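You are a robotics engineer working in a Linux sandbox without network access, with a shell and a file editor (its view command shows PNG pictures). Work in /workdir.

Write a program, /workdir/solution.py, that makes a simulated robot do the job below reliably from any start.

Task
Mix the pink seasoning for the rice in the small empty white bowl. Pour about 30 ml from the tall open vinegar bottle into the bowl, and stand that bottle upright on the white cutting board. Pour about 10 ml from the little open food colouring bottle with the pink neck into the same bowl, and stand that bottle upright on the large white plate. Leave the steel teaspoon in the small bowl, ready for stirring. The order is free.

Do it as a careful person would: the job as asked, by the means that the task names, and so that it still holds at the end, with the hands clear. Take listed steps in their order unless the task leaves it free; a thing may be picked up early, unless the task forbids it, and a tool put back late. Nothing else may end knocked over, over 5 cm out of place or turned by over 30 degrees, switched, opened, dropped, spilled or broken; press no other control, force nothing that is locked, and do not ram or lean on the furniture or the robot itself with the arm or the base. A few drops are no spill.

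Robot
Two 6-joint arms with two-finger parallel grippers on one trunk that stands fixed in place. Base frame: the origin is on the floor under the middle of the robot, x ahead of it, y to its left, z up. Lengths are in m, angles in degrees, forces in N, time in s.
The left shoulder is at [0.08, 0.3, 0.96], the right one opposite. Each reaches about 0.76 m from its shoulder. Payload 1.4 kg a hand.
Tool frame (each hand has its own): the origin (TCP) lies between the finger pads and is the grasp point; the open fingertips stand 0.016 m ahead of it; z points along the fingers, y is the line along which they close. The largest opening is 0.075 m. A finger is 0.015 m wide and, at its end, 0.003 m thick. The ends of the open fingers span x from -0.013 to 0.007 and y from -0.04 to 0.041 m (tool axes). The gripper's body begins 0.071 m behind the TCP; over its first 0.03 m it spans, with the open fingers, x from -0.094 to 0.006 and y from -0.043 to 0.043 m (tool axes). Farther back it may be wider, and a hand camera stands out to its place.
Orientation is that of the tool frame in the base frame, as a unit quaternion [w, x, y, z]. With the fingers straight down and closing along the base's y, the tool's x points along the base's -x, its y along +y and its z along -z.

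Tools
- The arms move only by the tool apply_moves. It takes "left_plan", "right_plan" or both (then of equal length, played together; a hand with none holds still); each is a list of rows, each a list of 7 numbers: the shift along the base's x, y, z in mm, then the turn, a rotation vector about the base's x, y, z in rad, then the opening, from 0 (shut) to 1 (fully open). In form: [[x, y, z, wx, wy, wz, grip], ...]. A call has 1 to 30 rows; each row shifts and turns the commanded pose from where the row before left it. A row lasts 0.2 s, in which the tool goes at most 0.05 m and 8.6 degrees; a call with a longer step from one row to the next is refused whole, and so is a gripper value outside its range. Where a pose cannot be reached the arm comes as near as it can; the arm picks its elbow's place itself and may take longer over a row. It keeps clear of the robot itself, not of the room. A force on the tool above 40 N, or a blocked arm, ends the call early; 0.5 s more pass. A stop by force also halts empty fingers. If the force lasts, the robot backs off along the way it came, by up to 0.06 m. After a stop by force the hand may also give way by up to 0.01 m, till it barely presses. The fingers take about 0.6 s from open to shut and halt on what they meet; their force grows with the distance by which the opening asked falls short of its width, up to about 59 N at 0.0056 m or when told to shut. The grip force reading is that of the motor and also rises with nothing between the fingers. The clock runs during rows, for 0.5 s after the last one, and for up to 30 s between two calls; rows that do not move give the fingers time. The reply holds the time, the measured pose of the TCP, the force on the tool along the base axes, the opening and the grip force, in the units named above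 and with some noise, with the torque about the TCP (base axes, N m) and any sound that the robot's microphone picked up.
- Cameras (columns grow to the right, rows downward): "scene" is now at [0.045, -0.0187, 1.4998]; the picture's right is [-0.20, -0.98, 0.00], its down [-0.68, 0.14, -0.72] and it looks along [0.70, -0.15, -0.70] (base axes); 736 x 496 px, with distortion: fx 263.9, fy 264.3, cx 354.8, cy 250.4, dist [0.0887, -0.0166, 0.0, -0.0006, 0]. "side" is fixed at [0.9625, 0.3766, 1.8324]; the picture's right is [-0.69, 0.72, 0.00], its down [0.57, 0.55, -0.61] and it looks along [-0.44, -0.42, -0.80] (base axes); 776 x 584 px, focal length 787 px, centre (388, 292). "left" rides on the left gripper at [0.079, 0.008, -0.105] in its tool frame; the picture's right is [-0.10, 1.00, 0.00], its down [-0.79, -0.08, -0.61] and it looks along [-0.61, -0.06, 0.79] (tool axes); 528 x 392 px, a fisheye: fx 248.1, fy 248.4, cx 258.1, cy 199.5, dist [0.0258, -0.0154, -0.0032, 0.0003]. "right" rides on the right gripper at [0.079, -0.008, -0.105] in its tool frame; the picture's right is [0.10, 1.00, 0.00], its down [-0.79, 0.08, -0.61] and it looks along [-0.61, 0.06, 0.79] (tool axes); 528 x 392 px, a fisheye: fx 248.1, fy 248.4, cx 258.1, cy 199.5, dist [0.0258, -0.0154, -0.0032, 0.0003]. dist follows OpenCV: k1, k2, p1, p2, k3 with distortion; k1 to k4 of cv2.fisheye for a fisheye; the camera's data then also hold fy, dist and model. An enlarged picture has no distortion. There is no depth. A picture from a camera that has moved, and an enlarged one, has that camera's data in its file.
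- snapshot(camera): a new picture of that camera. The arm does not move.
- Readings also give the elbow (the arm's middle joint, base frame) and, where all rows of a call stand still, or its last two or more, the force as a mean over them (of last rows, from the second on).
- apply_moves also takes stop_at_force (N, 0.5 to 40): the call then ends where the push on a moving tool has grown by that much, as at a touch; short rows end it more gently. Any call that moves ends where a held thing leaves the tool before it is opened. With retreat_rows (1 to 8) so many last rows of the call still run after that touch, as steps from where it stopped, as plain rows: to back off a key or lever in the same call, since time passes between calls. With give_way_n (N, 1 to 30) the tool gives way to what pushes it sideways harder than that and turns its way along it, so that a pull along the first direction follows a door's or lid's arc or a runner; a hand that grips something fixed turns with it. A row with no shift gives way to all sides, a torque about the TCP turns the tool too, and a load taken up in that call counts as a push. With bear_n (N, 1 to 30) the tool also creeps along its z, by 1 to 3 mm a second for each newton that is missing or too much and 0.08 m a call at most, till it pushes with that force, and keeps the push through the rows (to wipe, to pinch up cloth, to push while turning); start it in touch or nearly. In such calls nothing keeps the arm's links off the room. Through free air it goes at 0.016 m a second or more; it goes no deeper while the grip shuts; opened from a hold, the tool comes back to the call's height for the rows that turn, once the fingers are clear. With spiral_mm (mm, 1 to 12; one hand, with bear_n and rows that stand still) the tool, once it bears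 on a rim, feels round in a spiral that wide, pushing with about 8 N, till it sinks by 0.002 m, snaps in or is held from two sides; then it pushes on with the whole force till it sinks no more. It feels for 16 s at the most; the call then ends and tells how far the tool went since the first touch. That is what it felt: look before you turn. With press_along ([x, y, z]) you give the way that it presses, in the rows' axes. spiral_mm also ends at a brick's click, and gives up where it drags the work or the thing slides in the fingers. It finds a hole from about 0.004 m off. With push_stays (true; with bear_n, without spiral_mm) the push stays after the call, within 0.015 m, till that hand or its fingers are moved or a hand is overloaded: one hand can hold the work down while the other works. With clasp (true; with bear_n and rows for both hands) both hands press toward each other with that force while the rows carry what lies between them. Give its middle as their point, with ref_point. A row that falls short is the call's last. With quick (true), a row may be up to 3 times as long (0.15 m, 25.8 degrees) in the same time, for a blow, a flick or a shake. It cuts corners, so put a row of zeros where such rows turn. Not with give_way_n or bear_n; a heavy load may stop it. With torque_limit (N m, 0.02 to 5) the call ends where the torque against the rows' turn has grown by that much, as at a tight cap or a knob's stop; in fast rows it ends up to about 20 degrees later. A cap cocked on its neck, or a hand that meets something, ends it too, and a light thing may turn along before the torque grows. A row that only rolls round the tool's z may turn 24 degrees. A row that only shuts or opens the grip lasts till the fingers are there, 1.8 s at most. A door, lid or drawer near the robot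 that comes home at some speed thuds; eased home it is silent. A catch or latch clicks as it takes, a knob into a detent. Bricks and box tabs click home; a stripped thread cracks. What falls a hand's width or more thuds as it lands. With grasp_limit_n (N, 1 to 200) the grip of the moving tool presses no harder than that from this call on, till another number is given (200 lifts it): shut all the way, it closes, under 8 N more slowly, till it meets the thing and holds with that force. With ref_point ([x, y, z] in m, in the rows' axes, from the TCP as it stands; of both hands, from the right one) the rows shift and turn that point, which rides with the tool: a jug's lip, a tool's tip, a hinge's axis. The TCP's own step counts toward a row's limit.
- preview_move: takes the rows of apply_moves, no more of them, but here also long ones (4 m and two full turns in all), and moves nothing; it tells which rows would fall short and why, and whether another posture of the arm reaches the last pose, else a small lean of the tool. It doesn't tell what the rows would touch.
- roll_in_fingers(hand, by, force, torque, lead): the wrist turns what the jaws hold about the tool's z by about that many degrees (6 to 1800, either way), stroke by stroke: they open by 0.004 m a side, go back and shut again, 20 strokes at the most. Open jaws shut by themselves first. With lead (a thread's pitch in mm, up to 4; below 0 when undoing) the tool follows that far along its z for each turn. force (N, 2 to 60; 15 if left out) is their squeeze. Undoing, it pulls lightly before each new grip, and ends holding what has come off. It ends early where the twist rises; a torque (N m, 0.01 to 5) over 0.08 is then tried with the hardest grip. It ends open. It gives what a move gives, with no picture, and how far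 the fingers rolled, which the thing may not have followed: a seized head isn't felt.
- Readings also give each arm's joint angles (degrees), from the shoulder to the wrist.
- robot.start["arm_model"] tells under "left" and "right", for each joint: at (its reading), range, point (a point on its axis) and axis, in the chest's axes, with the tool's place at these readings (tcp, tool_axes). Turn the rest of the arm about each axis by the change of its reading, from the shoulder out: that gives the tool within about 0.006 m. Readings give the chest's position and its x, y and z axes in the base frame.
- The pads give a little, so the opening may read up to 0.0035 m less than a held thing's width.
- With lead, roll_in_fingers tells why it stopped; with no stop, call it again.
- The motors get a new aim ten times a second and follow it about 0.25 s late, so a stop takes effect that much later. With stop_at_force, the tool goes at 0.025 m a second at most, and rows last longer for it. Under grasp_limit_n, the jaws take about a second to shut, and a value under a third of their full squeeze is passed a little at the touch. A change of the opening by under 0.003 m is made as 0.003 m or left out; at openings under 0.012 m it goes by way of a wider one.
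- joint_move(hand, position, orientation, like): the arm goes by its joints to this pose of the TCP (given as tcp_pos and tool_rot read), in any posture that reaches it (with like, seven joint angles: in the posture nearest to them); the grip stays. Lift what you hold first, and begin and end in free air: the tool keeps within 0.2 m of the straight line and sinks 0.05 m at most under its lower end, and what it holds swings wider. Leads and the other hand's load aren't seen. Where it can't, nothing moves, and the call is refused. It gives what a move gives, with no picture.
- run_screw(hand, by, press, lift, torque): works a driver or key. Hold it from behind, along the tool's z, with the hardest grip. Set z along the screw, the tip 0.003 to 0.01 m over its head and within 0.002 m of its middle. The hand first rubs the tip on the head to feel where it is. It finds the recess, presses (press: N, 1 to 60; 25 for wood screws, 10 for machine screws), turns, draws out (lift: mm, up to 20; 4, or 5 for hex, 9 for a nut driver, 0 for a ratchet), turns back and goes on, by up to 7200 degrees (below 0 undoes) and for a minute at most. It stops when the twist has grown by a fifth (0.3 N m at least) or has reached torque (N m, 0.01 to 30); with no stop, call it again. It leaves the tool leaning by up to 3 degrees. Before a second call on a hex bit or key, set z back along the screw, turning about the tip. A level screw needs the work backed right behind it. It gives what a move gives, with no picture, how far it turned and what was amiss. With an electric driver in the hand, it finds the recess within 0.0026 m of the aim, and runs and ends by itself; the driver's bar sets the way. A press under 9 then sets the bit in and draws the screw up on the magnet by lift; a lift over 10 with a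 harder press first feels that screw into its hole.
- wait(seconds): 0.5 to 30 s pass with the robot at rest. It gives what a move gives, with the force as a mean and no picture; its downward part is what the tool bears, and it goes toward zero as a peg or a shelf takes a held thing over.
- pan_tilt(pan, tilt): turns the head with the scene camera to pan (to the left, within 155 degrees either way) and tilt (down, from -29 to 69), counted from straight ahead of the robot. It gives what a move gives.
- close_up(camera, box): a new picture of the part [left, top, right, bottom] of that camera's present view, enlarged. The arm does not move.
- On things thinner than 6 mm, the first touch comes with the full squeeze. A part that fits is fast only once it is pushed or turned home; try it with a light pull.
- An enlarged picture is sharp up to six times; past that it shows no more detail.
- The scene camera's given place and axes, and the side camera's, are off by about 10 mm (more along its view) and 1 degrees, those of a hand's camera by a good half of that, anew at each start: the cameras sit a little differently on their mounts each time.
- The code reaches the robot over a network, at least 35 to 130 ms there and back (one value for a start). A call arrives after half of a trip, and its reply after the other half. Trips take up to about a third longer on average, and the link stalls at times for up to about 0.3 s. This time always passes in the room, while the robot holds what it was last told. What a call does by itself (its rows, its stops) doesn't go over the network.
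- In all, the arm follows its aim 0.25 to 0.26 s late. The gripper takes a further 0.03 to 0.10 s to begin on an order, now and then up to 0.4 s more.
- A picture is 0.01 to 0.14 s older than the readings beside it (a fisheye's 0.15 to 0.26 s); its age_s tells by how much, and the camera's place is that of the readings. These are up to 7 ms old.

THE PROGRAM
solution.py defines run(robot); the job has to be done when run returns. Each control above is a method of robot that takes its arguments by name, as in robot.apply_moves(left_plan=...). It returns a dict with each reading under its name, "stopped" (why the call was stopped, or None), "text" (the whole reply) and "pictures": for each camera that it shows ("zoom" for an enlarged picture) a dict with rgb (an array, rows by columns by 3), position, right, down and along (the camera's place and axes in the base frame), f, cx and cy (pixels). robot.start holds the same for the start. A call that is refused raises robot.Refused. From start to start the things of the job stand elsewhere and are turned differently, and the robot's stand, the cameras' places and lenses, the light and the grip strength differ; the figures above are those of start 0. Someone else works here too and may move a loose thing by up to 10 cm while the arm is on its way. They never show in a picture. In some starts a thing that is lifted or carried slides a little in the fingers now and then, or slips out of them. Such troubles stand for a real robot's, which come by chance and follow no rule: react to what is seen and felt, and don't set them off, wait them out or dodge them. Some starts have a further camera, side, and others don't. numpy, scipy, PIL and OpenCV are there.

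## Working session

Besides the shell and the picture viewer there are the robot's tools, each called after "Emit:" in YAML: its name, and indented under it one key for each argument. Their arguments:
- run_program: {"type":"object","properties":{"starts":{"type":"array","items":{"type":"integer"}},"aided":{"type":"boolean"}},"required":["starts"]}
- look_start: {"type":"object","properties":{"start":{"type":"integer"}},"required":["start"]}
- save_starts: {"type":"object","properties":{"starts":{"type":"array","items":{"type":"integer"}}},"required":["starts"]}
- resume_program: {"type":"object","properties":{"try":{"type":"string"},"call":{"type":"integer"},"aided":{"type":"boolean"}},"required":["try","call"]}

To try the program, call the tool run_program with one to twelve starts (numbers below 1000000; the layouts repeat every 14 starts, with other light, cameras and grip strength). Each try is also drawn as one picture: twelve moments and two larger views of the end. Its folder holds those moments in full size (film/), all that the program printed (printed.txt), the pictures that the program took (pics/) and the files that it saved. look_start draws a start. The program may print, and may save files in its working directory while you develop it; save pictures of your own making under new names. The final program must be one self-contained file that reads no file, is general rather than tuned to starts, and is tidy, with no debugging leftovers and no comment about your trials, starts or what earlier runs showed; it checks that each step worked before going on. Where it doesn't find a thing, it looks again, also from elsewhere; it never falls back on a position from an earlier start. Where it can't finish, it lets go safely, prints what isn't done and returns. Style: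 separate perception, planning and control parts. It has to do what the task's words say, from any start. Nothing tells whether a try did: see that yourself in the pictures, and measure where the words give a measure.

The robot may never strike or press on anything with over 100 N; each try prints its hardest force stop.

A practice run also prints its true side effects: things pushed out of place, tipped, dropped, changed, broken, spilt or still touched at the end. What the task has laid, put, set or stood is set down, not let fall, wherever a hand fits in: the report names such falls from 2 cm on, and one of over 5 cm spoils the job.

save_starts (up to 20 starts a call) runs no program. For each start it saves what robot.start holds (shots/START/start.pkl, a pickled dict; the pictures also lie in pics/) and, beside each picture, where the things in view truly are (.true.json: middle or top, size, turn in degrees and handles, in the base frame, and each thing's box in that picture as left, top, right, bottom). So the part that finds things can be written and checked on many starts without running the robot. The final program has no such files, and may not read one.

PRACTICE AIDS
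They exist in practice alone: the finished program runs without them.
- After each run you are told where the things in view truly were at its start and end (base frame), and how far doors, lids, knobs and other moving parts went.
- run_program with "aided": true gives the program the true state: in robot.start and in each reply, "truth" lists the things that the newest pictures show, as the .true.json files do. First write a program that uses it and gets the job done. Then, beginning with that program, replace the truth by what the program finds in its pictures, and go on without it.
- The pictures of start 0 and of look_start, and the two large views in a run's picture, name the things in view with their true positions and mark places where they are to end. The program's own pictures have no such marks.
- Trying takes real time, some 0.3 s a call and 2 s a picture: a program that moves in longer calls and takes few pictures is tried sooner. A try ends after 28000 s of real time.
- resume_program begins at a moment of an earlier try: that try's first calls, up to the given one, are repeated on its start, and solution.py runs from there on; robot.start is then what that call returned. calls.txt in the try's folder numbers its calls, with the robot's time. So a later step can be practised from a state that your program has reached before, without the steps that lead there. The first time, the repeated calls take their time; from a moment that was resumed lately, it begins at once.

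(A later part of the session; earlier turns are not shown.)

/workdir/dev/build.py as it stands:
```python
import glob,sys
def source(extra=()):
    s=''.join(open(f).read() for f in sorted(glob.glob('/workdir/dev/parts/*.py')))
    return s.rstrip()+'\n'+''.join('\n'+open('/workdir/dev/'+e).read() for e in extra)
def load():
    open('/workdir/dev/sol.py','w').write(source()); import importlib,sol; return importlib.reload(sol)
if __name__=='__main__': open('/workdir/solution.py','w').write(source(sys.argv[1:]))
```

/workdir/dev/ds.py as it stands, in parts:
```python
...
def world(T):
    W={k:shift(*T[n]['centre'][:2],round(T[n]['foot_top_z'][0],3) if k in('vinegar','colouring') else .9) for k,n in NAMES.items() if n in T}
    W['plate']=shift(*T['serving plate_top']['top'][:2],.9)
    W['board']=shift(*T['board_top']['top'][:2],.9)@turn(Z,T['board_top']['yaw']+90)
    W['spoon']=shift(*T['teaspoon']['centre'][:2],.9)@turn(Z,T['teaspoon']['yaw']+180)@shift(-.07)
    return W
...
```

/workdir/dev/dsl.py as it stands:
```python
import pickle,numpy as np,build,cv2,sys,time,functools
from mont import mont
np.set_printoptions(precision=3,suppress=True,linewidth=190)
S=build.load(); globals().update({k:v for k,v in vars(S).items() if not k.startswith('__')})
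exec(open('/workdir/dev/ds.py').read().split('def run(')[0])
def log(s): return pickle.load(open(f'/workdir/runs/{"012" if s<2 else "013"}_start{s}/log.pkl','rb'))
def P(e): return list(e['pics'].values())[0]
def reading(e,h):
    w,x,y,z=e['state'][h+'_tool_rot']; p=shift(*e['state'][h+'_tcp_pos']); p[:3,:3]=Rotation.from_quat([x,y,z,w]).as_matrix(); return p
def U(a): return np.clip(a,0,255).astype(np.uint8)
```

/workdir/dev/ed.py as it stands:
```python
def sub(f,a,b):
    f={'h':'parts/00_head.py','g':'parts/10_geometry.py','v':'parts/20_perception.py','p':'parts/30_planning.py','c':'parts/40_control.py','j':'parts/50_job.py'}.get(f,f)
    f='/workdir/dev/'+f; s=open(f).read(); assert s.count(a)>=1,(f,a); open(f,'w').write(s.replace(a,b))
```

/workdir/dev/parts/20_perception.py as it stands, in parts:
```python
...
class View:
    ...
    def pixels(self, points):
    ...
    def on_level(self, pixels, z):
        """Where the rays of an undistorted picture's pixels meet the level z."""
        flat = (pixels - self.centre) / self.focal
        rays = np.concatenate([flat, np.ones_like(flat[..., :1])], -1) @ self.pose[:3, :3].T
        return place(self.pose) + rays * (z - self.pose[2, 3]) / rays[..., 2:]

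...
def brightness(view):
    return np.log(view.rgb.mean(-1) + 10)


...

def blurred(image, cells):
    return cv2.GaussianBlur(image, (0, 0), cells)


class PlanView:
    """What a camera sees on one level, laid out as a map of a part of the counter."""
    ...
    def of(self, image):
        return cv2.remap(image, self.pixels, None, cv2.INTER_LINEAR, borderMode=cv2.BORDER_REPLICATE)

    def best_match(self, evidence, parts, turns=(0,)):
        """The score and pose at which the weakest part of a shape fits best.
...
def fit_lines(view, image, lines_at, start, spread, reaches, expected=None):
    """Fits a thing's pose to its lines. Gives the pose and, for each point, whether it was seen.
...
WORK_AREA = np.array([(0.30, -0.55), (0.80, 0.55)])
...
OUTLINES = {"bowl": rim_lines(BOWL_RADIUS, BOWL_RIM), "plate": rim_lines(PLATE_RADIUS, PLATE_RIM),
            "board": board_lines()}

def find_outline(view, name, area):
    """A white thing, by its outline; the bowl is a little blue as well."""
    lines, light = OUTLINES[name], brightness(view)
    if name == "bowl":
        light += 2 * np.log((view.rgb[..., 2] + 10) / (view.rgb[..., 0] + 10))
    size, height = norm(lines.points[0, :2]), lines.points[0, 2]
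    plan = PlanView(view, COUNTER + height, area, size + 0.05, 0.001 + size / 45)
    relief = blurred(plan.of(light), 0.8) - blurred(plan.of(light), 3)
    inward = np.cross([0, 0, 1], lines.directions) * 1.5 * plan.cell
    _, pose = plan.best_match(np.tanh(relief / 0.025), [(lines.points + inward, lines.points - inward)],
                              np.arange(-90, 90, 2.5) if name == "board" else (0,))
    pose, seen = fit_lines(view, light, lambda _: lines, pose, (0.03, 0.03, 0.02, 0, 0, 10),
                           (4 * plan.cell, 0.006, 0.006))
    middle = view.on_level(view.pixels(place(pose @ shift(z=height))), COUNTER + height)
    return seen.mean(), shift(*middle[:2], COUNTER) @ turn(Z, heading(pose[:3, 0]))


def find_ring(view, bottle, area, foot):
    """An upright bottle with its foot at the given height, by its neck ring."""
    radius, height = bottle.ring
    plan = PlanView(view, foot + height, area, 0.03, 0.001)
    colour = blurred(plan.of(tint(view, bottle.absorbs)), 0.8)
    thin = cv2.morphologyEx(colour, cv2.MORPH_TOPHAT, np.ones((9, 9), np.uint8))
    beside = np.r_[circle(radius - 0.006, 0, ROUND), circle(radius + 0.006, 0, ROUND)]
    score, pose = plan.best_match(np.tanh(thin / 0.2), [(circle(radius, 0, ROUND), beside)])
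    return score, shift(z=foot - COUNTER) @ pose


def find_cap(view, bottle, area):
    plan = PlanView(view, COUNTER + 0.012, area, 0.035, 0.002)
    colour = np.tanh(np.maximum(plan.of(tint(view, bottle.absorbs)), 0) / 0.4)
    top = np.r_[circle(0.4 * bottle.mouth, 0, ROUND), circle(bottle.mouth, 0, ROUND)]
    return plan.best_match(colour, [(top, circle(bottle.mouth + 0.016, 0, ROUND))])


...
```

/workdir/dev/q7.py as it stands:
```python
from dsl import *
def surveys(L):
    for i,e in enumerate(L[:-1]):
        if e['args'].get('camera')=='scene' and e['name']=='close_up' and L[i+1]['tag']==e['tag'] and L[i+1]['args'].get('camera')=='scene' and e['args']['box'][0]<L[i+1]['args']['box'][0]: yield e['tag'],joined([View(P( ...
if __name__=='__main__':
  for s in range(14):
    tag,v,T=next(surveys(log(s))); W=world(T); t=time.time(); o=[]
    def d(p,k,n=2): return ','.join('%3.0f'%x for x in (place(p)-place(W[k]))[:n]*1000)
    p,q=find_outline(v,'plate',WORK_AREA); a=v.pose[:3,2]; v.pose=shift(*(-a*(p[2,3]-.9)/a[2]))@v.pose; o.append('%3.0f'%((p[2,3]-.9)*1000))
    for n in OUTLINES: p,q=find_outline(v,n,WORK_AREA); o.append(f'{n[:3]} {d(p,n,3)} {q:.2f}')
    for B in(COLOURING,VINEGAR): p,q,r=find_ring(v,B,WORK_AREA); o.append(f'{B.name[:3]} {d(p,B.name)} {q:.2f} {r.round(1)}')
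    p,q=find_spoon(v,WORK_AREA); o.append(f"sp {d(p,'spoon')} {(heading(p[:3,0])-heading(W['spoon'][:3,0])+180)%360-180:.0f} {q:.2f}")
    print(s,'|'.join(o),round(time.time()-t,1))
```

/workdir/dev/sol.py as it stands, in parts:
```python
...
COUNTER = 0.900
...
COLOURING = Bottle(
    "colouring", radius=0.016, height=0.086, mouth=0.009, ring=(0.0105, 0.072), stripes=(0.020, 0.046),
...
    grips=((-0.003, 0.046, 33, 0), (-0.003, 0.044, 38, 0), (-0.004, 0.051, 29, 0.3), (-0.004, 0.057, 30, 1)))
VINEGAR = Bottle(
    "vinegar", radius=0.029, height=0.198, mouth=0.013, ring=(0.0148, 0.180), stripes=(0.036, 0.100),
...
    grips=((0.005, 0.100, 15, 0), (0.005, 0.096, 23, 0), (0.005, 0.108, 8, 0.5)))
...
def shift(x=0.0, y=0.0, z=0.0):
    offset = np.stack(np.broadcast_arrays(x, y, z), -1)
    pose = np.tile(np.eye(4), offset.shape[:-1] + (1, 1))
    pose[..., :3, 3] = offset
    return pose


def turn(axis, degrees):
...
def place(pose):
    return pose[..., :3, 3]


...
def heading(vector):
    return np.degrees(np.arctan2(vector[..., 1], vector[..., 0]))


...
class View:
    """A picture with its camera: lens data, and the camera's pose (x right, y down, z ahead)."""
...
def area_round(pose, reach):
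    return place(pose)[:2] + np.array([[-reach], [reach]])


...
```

```bash
cd /workdir/dev; python3 - <<'E'
s=open('parts/20_perception.py').read()
a=s.index('def find_outline'); b=s.index('def find_ring')
s=s[:a]+'''def whiteness(view, name):
    """What sets a white thing off from its ground; the bowl is a little blue as well."""
    blue = np.log((view.rgb[..., 2] + 10) / (view.rgb[..., 0] + 10))
    return brightness(view) + 2 * blue * (name == "bowl")


def find_outline(view, name, area):
    """The board, plate or bowl, by its outline. The camera's distance is not taken for exact."""
    lines, light = OUTLINES[name], whiteness(view, name)
    size, height = norm(lines.points[0, :2]), lines.points[0, 2]
    matches = []
    for nearer in (-0.012, 0.006, 0.024):
        plan = PlanView(view, COUNTER + height + nearer, area, size + 0.05, 0.001 + size / 45)
        relief = blurred(plan.of(light), 0.8) - blurred(plan.of(light), 3)
        inward = np.cross([0, 0, 1], lines.directions) * 1.5 * plan.cell
        score, pose = plan.best_match(np.tanh(relief / 0.025), [(lines.points + inward, lines.points - inward)],
                                      np.arange(-90, 90, 2.5) if name == "board" else (0,))
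        matches.append((score, shift(z=nearer) @ pose))
    pose, seen = fit_lines(view, light, lambda _: lines, best_of(matches)[1], (0.03, 0.03, 0.02, 0, 0, 10),
                           (4 * plan.cell, 0.006))
    middle = view.on_level(view.pixels(place(pose @ shift(z=height))), COUNTER + height)
    return seen.mean(), shift(*middle[:2], COUNTER) @ turn(Z, heading(pose[:3, 0]))


'''+s[b:]
s=s.replace('''def blurred(''','''def best_of(matches):
    return max(matches, key=lambda match: match[0])


def blurred(''')
open('parts/20_perception.py','w').write(s)
E
cat > q14.py <<'E'
from q7 import *
R={}
for s in eval(sys.argv[1]):
    off=None
    for tag,v,T in surveys(log(s)):
        W=world(T); F={}
        for n in OUTLINES: F[n]=find_outline(v,n,WORK_AREA+[.1*(n=='board'),0])
        for B,c in((COLOURING,'pink cap'),(VINEGAR,'yellow cap')):
            F[B.name]=find_ring(v,B,WORK_AREA,W[B.name][2,3] if W[B.name][2,3]<.912 else .9); F[c]=find_cap(v,B,WORK_AREA)
        if off is None: off={n:place(p)-place(W[n]) for n,(q,p) in F.items()}; print(s,{n[:3]:(o[:2]*1000).round().tolist() for n,o in off.items()})
        for n,(q,p) in F.items(): R.setdefault(n,[]).append((s,tag,q,norm((place(p)-place(W[n])-off[n])[:2]),W[n][2,3]>.912,place(p)[:2].round(2).tolist()))
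pickle.dump(R,open(sys.argv[2],'wb'))
E
(OMP_NUM_THREADS=1 python3 q14.py "range(0,7)" r0.pkl > r0.txt & OMP_NUM_THREADS=1 python3 q14.py "range(7,14)" r1.pkl > r1.txt; wait); cat r0.txt r1.txt
cat > q15.py <<'E'
import pickle,numpy as np
A=pickle.load(open('r0.pkl','rb'));B=pickle.load(open('r1.pkl','rb'))
for n in A:
    r=[x for x in A[n]+B[n] if not x[4]]; g=[x for x in r if x[3]<.02]; b=[x for x in r if x[3]>=.02]
    print(n,len(g),len(b),'clear min %.2f'%min(x[2] for x in g if x[1]=='survey'),'good pct',np.percentile([x[2] for x in g],[0,5,20,50]).round(2),'err',np.percentile([x[3]*1000 for x in g],[50,90,100]).round(1),'bad',[(x[0],x[1],round(float(x[2]),2),x[5]) for x in sorted(b,key=lambda x:-x[2])[:3]])
E
python3 q15.py
```

```text
7 {'bow': [-10.0, 8.0], 'pla': [-6.0, 3.0], 'boa': [-13.0, 7.0], 'col': [-15.0, 5.0], 'pin': [-13.0, 1.0], 'vin': [-17.0, 11.0], 'yel': [-13.0, 17.0]}
8 {'bow': [8.0, 8.0], 'pla': [9.0, 25.0], 'boa': [18.0, 11.0], 'col': [10.0, 13.0], 'pin': [15.0, 23.0], 'vin': [6.0, 1.0], 'yel': [1.0, 3.0]}
9 {'bow': [-10.0, -15.0], 'pla': [-13.0, -19.0], 'boa': [-11.0, -15.0], 'col': [-11.0, -15.0], 'pin': [-23.0, -25.0], 'vin': [-7.0, -11.0], 'yel': [-5.0, -13.0]}
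10 {'bow': [0.0, -4.0], 'pla': [-7.0, -5.0], 'boa': [-12.0, 0.0], 'col': [-5.0, -6.0], 'pin': [-17.0, -5.0], 'vin': [8.0, -8.0], 'yel': [3.0, -5.0]}
11 {'bow': [-15.0, -11.0], 'pla': [-19.0, -15.0], 'boa': [-23.0, -13.0], 'col': [-17.0, -13.0], 'pin': [-23.0, -19.0], 'vin': [-8.0, -11.0], 'yel': [-13.0, -11.0]}
12 {'bow': [29.0, -24.0], 'pla': [26.0, -16.0], 'boa': [39.0, -28.0], 'col': [21.0, -19.0], 'pin': [27.0, -19.0], 'vin': [30.0, -27.0], 'yel': [21.0, -33.0]}
13 {'bow': [28.0, 2.0], 'pla': [20.0, 4.0], 'boa': [31.0, 5.0], 'col': [22.0, 4.0], 'pin': [13.0, 1.0], 'vin': [29.0, -2.0], 'yel': [31.0, -1.0]}Traceback (most recent call last):
  File "/workdir/dev/q14.py", line 1, in <module>
    from q7 import *
  File "/workdir/dev/q7.py", line 1, in <module>
    from dsl import *
  File "/workdir/dev/dsl.py", line 5, in <module>
    exec(open('/workdir/dev/ds.py').read().split('def run(')[0])
    ~~~~^^^^^^^^^^^^^^^^^^^^^^^^^^^^^^^^^^^^^^^^^^^^^^^^^^^^^^^^
  File "<string>", line 4, in <module>
NameError: name 'Link' is not defined
Traceback (most recent call last):
  File "/workdir/dev/q15.py", line 2, in <module>
    A=pickle.load(open('r0.pkl','rb'));B=pickle.load(open('r1.pkl','rb'))
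                  ~~~~^^^^^^^^^^^^^^^
FileNotFoundError: [Errno 2] No such file or directory: 'r0.pkl'
```

```bash
cd /workdir/dev; python3 - <<'E'
s=open('build.py').read()
s=s.replace("open('/workdir/dev/sol.py','w').write(source()); import importlib,sol; return importlib.reload(sol)","s=source()\n    if open('/workdir/dev/sol.py').read()!=s: open('/workdir/dev/sol.py','w').write(s)\n    import importlib,sol; return importlib.reload(sol)")
open('build.py','w').write(s)
E
python3 q14.py "range(0,7)" r0.pkl; python3 q15.py
```

```text
0 {'bow': [-16.0, 14.0], 'pla': [-16.0, 11.0], 'boa': [-33.0, 16.0], 'col': [-23.0, 14.0], 'pin': [-19.0, 9.0], 'vin': [-23.0, 18.0], 'yel': [-21.0, 25.0]}
1 {'bow': [7.0, 6.0], 'pla': [-5.0, 6.0], 'boa': [4.0, 12.0], 'col': [-2.0, 4.0], 'pin': [-13.0, 7.0], 'vin': [14.0, 2.0], 'yel': [13.0, 1.0]}
2 {'bow': [5.0, 10.0], 'pla': [7.0, 14.0], 'boa': [9.0, 11.0], 'col': [2.0, 10.0], 'pin': [3.0, 11.0], 'vin': [6.0, 5.0], 'yel': [1.0, 9.0]}
3 {'bow': [-4.0, -8.0], 'pla': [-0.0, -13.0], 'boa': [-10.0, -11.0], 'col': [-7.0, -11.0], 'pin': [-9.0, -19.0], 'vin': [-7.0, -3.0], 'yel': [-7.0, -1.0]}
4 {'bow': [1.0, 9.0], 'pla': [3.0, 8.0], 'boa': [-4.0, 11.0], 'col': [0.0, 7.0], 'pin': [-3.0, 5.0], 'vin': [-4.0, 14.0], 'yel': [-3.0, 17.0]}
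5 {'bow': [6.0, 7.0], 'pla': [5.0, 10.0], 'boa': [9.0, 9.0], 'col': [2.0, 8.0], 'pin': [-1.0, 9.0], 'vin': [5.0, 3.0], 'yel': [1.0, -3.0]}
6 {'bow': [11.0, -18.0], 'pla': [9.0, -12.0], 'boa': [13.0, -18.0], 'col': [8.0, -16.0], 'pin': [9.0, -15.0], 'vin': [16.0, -22.0], 'yel': [7.0, -21.0]}
bowl 132 9 clear min 0.79 good pct [0.53 0.75 0.86 0.9 ] err [ 0.1  0.4 19.3] bad [(8, 'at spoon', 0.66, [0.79, -0.03]), (9, 'over bowl', 0.63, [0.76, -0.08]), (7, 'at spoon', 0.59, [0.74, 0.41])]
plate 136 5 clear min 0.98 good pct [0.34 0.59 0.98 0.99] err [ 0.   1.2 10. ] bad [(5, 'at colouring', 0.46, [0.79, 0.54]), (12, 'at colouring', 0.4, [0.48, 0.01]), (11, 'at spoon', 0.27, [0.39, -0.52])]
board 128 13 clear min 0.79 good pct [0.65 0.72 0.8  0.85] err [0.2 3.  8.3] bad [(5, 'over bowl', 0.66, [0.71, 0.09]), (11, 'at spoon', 0.56, [0.43, -0.27]), (13, 'over board', 0.53, [0.48, -0.31])]
colouring 118 9 clear min 0.41 good pct [0.3  0.42 0.52 0.56] err [ 3.1  8.6 11.4] bad [(7, 'at colouring', 0.27, [0.3, -0.17]), (10, 'at colouring', 0.24, [0.51, -0.26]), (11, 'over bowl', 0.23, [0.52, 0.37])]
pink cap 123 18 clear min 0.50 good pct [0.05 0.5  0.6  0.64] err [ 0.   4.5 17. ] bad [(12, 'at colouring', 0.27, [0.54, 0.04]), (6, 'at colouring', 0.25, [0.63, 0.06]), (0, 'at colouring', 0.23, [0.65, -0.03])]
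vinegar 116 12 clear min 0.51 good pct [0.28 0.52 0.58 0.79] err [ 0.   8.2 14.3] bad [(8, 'over bowl', 0.89, [0.74, 0.14]), (8, 'at spoon', 0.89, [0.74, 0.14]), (8, 'survey', 0.89, [0.74, 0.14])]
yellow cap 111 30 clear min 0.47 good pct [0.38 0.65 0.87 0.94] err [ 0.   4.  16.1] bad [(8, 'at spoon', 0.47, [0.72, 0.14]), (8, 'over bowl', 0.47, [0.72, 0.14]), (9, 'over board', 0.46, [0.73, -0.09])]
```

```bash
cd /workdir/dev; cat > q16.py <<'E'
from q7 import *
V=pickle.load(open('surv.pkl','rb'))[::2]; Zs=[];D=[]
for s,rgb,pic,pose,T in V:
    v=View(dict(pic,rgb=rgb),pose); W=world(T); obs=[]; z=[]
    for n in OUTLINES:
        q,p=find_outline(v,n,area_round(W[n],.05)); L=OUTLINES[n]; h=L.points[0,2]; obs.append((n,h,v.pixels(place(p@shift(z=h)))))
        zz=[]
        p2,_=fit_lines(v,whiteness(v,n),lambda _:L,p,(.03,.03,.03,0,0,10),(.02,.01,.008,.008)); z.append(p2[2,3]-.9)
    for B in(COLOURING,VINEGAR): q,p=find_ring(v,B,area_round(W[B.name],.05),.9); obs.append((B.name,B.ring[1],v.pixels(place(p@shift(z=B.ring[1])))))
    D.append((s,pic,pose,W,obs,z))
pickle.dump(D,open('obs.pkl','wb'))
E
python3 q16.py; cat > q17.py <<'E'
from q7 import *
D=pickle.load(open('obs.pkl','rb')); Zs=np.array([d[5] for d in D]); print('mean z',Zs.mean(0)*1000,'resid',(Zs-Zs.mean(0)-(Zs-Zs.mean(0)).mean(1,keepdims=True)).std(0)*1000)
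for k in (0,.8,1):
    E=[]
    for s,pic,pose,W,obs,z in D:
        a=pose[:3,2]; e=k*(np.array(z)-Zs.mean(0)).mean(); v=View(dict(pic,rgb=np.zeros((2,2,3))),shift(*(-a*e/a[2]))@pose)
        E.append([(v.on_level(u,.9+h)-place(W[n]))[:2]*1000 for n,h,u in obs])
    E=np.array(E); print(k,'abs mean',E.mean(0).round().tolist(),'std',E.std(0).round().tolist())
    for n,i,j in(('bowl-col',0,3),('bowl-vin',0,4),('plate-col',1,3),('board-vin',2,4)): d=E[:,i]-E[:,j]; print('  ',n,d.mean(0).round(),d.std(0).round(1),abs(d).max(0).round())
E
python3 q17.py
```

```text
mean z [13.446  1.985  0.616] resid [2.471 2.882 2.394]
0 abs mean [[3.0, -1.0], [1.0, 0.0], [1.0, -0.0], [-1.0, -1.0], [3.0, -2.0]] std [[14.0, 11.0], [13.0, 13.0], [19.0, 13.0], [13.0, 11.0], [15.0, 12.0]]
   bowl-col [ 4. -0.] [2.9 2.5] [9. 5.]
   bowl-vin [-1.  1.] [4.8 4.2] [8. 7.]
   plate-col [2. 1.] [3.8 3.8] [ 9. 12.]
   board-vin [-2.  2.] [8.7 5.7] [20. 10.]
0.8 abs mean [[3.0, -1.0], [1.0, -0.0], [1.0, -0.0], [-1.0, -1.0], [4.0, -3.0]] std [[13.0, 11.0], [13.0, 12.0], [17.0, 13.0], [13.0, 11.0], [13.0, 12.0]]
   bowl-col [4. 0.] [2.  1.3] [8. 3.]
   bowl-vin [-1.  1.] [4.1 1.9] [10.  6.]
   plate-col [2. 1.] [3.  1.7] [6. 5.]
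   board-vin [-3.  2.] [8.  3.4] [20.  9.]
1 abs mean [[3.0, -1.0], [1.0, -0.0], [1.0, -0.0], [-1.0, -1.0], [4.0, -3.0]] std [[13.0, 11.0], [13.0, 12.0], [16.0, 13.0], [13.0, 11.0], [12.0, 12.0]]
   bowl-col [4. 0.] [1.9 1.2] [8. 3.]
   bowl-vin [-2.  1.] [4.1 2.1] [11.  7.]
   plate-col [2. 1.] [2.9 1.7] [6. 4.]
   board-vin [-3.  2.] [7.8 3.5] [20.  9.]
```

```bash
cd /workdir; ls; ls dev dev/parts; wc -l dev/parts/*; cat dev/parts/00_head.py dev/parts/10_geometry.py
```

```text
dev
pics
runs
shots
solution.py
start0
view
dev:
__pycache__
build.py
cal.py
ds.py
dsl.py
ed.py
ex.py
fake.py
geo.py
k0.py
k1.py
k2.py
k3.py
k4.py
lib.py
mont.py
obs.pkl
p1.py
p2.py
p3.py
parts
q1.py
q10.py
q11.py
q12.py
q13.py
q14.py
q15.py
q16.py
q17.py
q2.py
q3.py
q4.py
q5.py
q6.py
q7.py
q7b.py
q8.py
q9.py
r0.pkl
r0.txt
r1.pkl
r1.txt
show.py
sol.py
stiff.py
summ.py
surv.pkl
t1.py
t2.py
t3.py
tips.pkl
v1.py
v2.py
view_old.py

dev/parts:
00_head.py
10_geometry.py
20_perception.py
30_planning.py
40_control.py
   77 dev/parts/00_head.py
  122 dev/parts/10_geometry.py
  326 dev/parts/20_perception.py
  313 dev/parts/30_planning.py
  143 dev/parts/40_control.py
  981 total
"""Mix the pink rice seasoning: dose two bottles into the bowl, put them away, add the spoon.

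Parts: the things, geometry, perception, planning, control and the job itself.
Lengths are in m, angles in degrees, volumes in ml. Poses are 4x4 matrices, and most functions
take whole stacks of them.
"""
from dataclasses import dataclass

import cv2
import numpy as np
from numpy.linalg import inv, norm
from scipy.ndimage import gaussian_filter1d, map_coordinates
from scipy.spatial.transform import Rotation


class Setback(Exception):
    """A step did not work; the job looks again and repeats it."""


class GiveUp(Exception):
    """The job cannot be finished."""


# ======================================================================================
# The things
# ======================================================================================

COUNTER = 0.900
BOARD_SIZE, BOARD_TOP = np.array([0.264, 0.380]), 0.011
PLATE_RADIUS, PLATE_RIM, PLATE_FLAT, PLATE_TOP = 0.100, 0.019, 0.058, 0.006
BOWL_RADIUS, BOWL_RIM, BOWL_FLOOR = 0.0583, 0.059, 0.008
SPOON_LENGTH = 0.140


@dataclass(frozen=True)
class Bottle:
    name: str
    radius: float
    height: float
    mouth: float          # radius of the lip
    ring: tuple           # radius and height of the coloured neck ring
    stripes: tuple        # heights of the label's two stripes
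    absorbs: int          # the colour channel in which ring and stripes are dark
    weight: float         # N
    squeeze: float        # N
    grips: tuple          # TCP beyond the axis, TCP above the foot, pitch of the tool, cost
    dose: float
    yield_per_degree: float
    goal: str


COLOURING = Bottle(
    "colouring", radius=0.016, height=0.086, mouth=0.009, ring=(0.0105, 0.072), stripes=(0.020, 0.046),
    absorbs=1, weight=0.8, squeeze=40, dose=10.0, yield_per_degree=2.0, goal="plate",
    grips=((-0.003, 0.046, 33, 0), (-0.003, 0.044, 38, 0), (-0.004, 0.051, 29, 0.3), (-0.004, 0.057, 30, 1)))
VINEGAR = Bottle(
    "vinegar", radius=0.029, height=0.198, mouth=0.013, ring=(0.0148, 0.180), stripes=(0.036, 0.100),
    absorbs=2, weight=4.5, squeeze=200, dose=30.0, yield_per_degree=16.0, goal="board",
    grips=((0.005, 0.100, 15, 0), (0.005, 0.096, 23, 0), (0.005, 0.108, 8, 0.5)))

# What a thing takes up, as upright rings in its own frame: x, height, ring radius, thickness.
BULK = {
    "vinegar": [(0, z, 0, t) for z, t in ((0.015, 0.032), (0.04, 0.031), (0.065, 0.031),
                                          (0.09, 0.031), (0.115, 0.030), (0.14, 0.024),
                                          (0.165, 0.018), (0.186, 0.018))],
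    "colouring": [(0, z, 0, t) for z, t in ((0.009, 0.018), (0.03, 0.018), (0.05, 0.017),
                                            (0.068, 0.013), (0.079, 0.011))],
    "bowl": [(0, z, r, 0.005) for r, z in ((0.056, 0.057), (0.054, 0.047), (0.051, 0.036),
                                           (0.047, 0.025), (0.040, 0.015), (0.030, 0.007))],
    "plate": [(0, 0.015, 0.096, 0.005), (0, 0.010, 0.084, 0.006), (0, 0.005, 0.071, 0.006)],
    "spoon": [(0.012, 0.002, 0, 0.012), (0.031, 0.002, 0, 0.013)]
             + [(x, 0.007, 0, 0.007) for x in (0.055, 0.075, 0.095, 0.115, 0.133)],
    "yellow cap": [(0, 0.008, 0.008, 0.010)],
    "pink cap": [(0, 0.008, 0.004, 0.010)],
}


# ======================================================================================
# Geometry
# ======================================================================================

X, Y, Z = range(3)
HANDS = ("left", "right")
SHOULDER = {"left": np.array([0.06, 0.3, 0.96]), "right": np.array([0.06, -0.3, 0.96])}
UPPER_ARM, FOREARM, WRIST, FLANGE = 0.264, (0.245, 0.060), 0.074, (0.044, 0.0, 0.1663)
JOINT_MIN = np.array([-140, -88, 2, -88, -88, -118])
JOINT_MAX = np.array([140, 118, 175, 88, 88, 118])
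OPENING = 0.075


def shift(x=0.0, y=0.0, z=0.0):
    offset = np.stack(np.broadcast_arrays(x, y, z), -1)
    pose = np.tile(np.eye(4), offset.shape[:-1] + (1, 1))
    pose[..., :3, 3] = offset
    return pose


def turn(axis, degrees):
    angle = np.radians(degrees)
    i, j = (axis + 1) % 3, (axis + 2) % 3
    pose = np.tile(np.eye(4), np.shape(angle) + (1, 1))
    pose[..., i, i] = pose[..., j, j] = np.cos(angle)
    pose[..., j, i], pose[..., i, j] = np.sin(angle), -np.sin(angle)
    return pose


LEVEL_TOOL = turn(Y, 90)  # fingers along +x, camera below


def place(pose):
    return pose[..., :3, 3]


def carry(pose, points):
    """The points of a frame, in the frame that its pose is given in."""
    return points @ np.swapaxes(pose[..., :3, :3], -1, -2) + pose[..., None, :3, 3]


def heading(vector):
    return np.degrees(np.arctan2(vector[..., 1], vector[..., 0]))


def tilt(pose):
    return np.degrees(np.arccos(np.clip(pose[..., 2, 2], -1, 1)))


def apart(a, b):
    """Distance of two poses over the counter."""
    return norm(place(a)[..., :2] - place(b)[..., :2], axis=-1)


def step_between(a, b):
    """Shift and rotation vector (rad) that lead from pose a to pose b."""
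    return place(b) - place(a), Rotation.from_matrix(b[:3, :3] @ a[:3, :3].T).as_rotvec()


def stepped(pose, move, spin):
    result = shift(*move) @ pose
    result[:3, :3] = Rotation.from_rotvec(spin).as_matrix() @ pose[:3, :3]
    return result


def circle(radius, z, degrees):
    angle = np.radians(degrees)
    return np.stack(np.broadcast_arrays(radius * np.cos(angle), radius * np.sin(angle), z), -1)


def grid(*axes):
    """All combinations of the given values, one flat array for each axis."""
    return [values.ravel() for values in np.meshgrid(*axes, indexing="ij")]


def links(hand, joints):
    """Poses of the forearm, the wrist and the tool."""
    q = np.moveaxis(joints, -1, 0)
    forearm = (shift(*SHOULDER[hand]) @ turn(Z, q[0]) @ shift(0.02) @ turn(Y, q[1])
               @ shift(z=UPPER_ARM) @ turn(Y, q[2] - 90))
    wrist = forearm @ shift(FOREARM[0], 0, FOREARM[1]) @ turn(Y, q[3]) @ shift(WRIST)
    return forearm, wrist, wrist @ turn(Z, q[4]) @ turn(X, q[5]) @ LEVEL_TOOL @ shift(*FLANGE)


def joints_for(hand, tool):
    """Joint angles for a tool pose, and the room left to the limits (degrees, or half mm)."""
    wrist = place(tool @ inv(shift(*FLANGE))) - SHOULDER[hand]
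    yaw = heading(wrist)
    local = turn(Z, -yaw) @ tool @ LEVEL_TOOL.T
    pitch = np.arctan2(-local[..., 2, 0], local[..., 0, 0])
    swing = np.arcsin(np.clip(local[..., 1, 0], -1, 1))
    roll = np.arctan2(-local[..., 1, 2], local[..., 1, 1])
    out = norm(wrist[..., :2], axis=-1) - 0.02 - WRIST * np.cos(pitch)
    up = wrist[..., 2] + WRIST * np.sin(pitch)
    span, forearm = np.hypot(out, up), np.hypot(*FOREARM)
    cosine = (span ** 2 + UPPER_ARM ** 2 - forearm ** 2) / (2 * span * UPPER_ARM)
    rise = np.arctan2(up, out) + np.arccos(np.clip(cosine, -1, 1))
    dip = (np.arctan2(FOREARM[1], FOREARM[0])
           - np.arctan2(up - UPPER_ARM * np.sin(rise), out - UPPER_ARM * np.cos(rise)))
    joints = np.stack([yaw, *np.degrees([np.pi / 2 - rise, dip + rise, pitch - dip, swing, roll])], -1)
    room = np.minimum(joints - JOINT_MIN, JOINT_MAX - joints).min(-1)
    return joints, np.minimum(room, (UPPER_ARM + forearm - span) * 500)


def hand_balls(opening):
    """Balls (x, y, z, radius) in the tool frame that cover the gripper and its camera."""
    finger = ((0, 0.011, 0.005), (-0.003, 0, 0.007), (-0.002, -0.015, 0.008), (-0.018, -0.015, 0.008),
              (-0.004, -0.032, 0.011), (-0.033, -0.03, 0.008), (-0.006, -0.052, 0.015),
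              (-0.03, -0.052, 0.013), (-0.055, -0.05, 0.011), (-0.082, -0.055, 0.009))
    return np.array([(x, side * (opening / 2 + 0.8 * r), z, r) for side in (1, -1) for x, z, r in finger]
                    + [(x, y, -0.076, 0.015) for x in (-0.083, -0.057, -0.031, -0.005)
                       for y in (-0.032, 0, 0.032)]
                    + [(-0.044, 0, z, 0.034) for z in (-0.105, -0.14, -0.175)]
                    + [(x, 0, -0.12, 0.011) for x in (0, 0.02, 0.04, 0.06)]
                    + [(0.087, 0, -0.116, 0.021)])


FINGER_EDGE = np.array([(-0.005, 0, 0.016), (-0.049, 0, -0.031), (-0.093, 0, -0.051)])
WRIST_BALLS = np.array([(0, 0, 0.055, 0.042), (-0.04, 0, 0.01, 0.04), (-WRIST, 0, 0, 0.045)])
FOREARM_BALLS = np.array([(FOREARM[0] * t, 0, FOREARM[1] * t, 0.045) for t in (0, 0.2, 0.4, 0.6, 0.8)])
```

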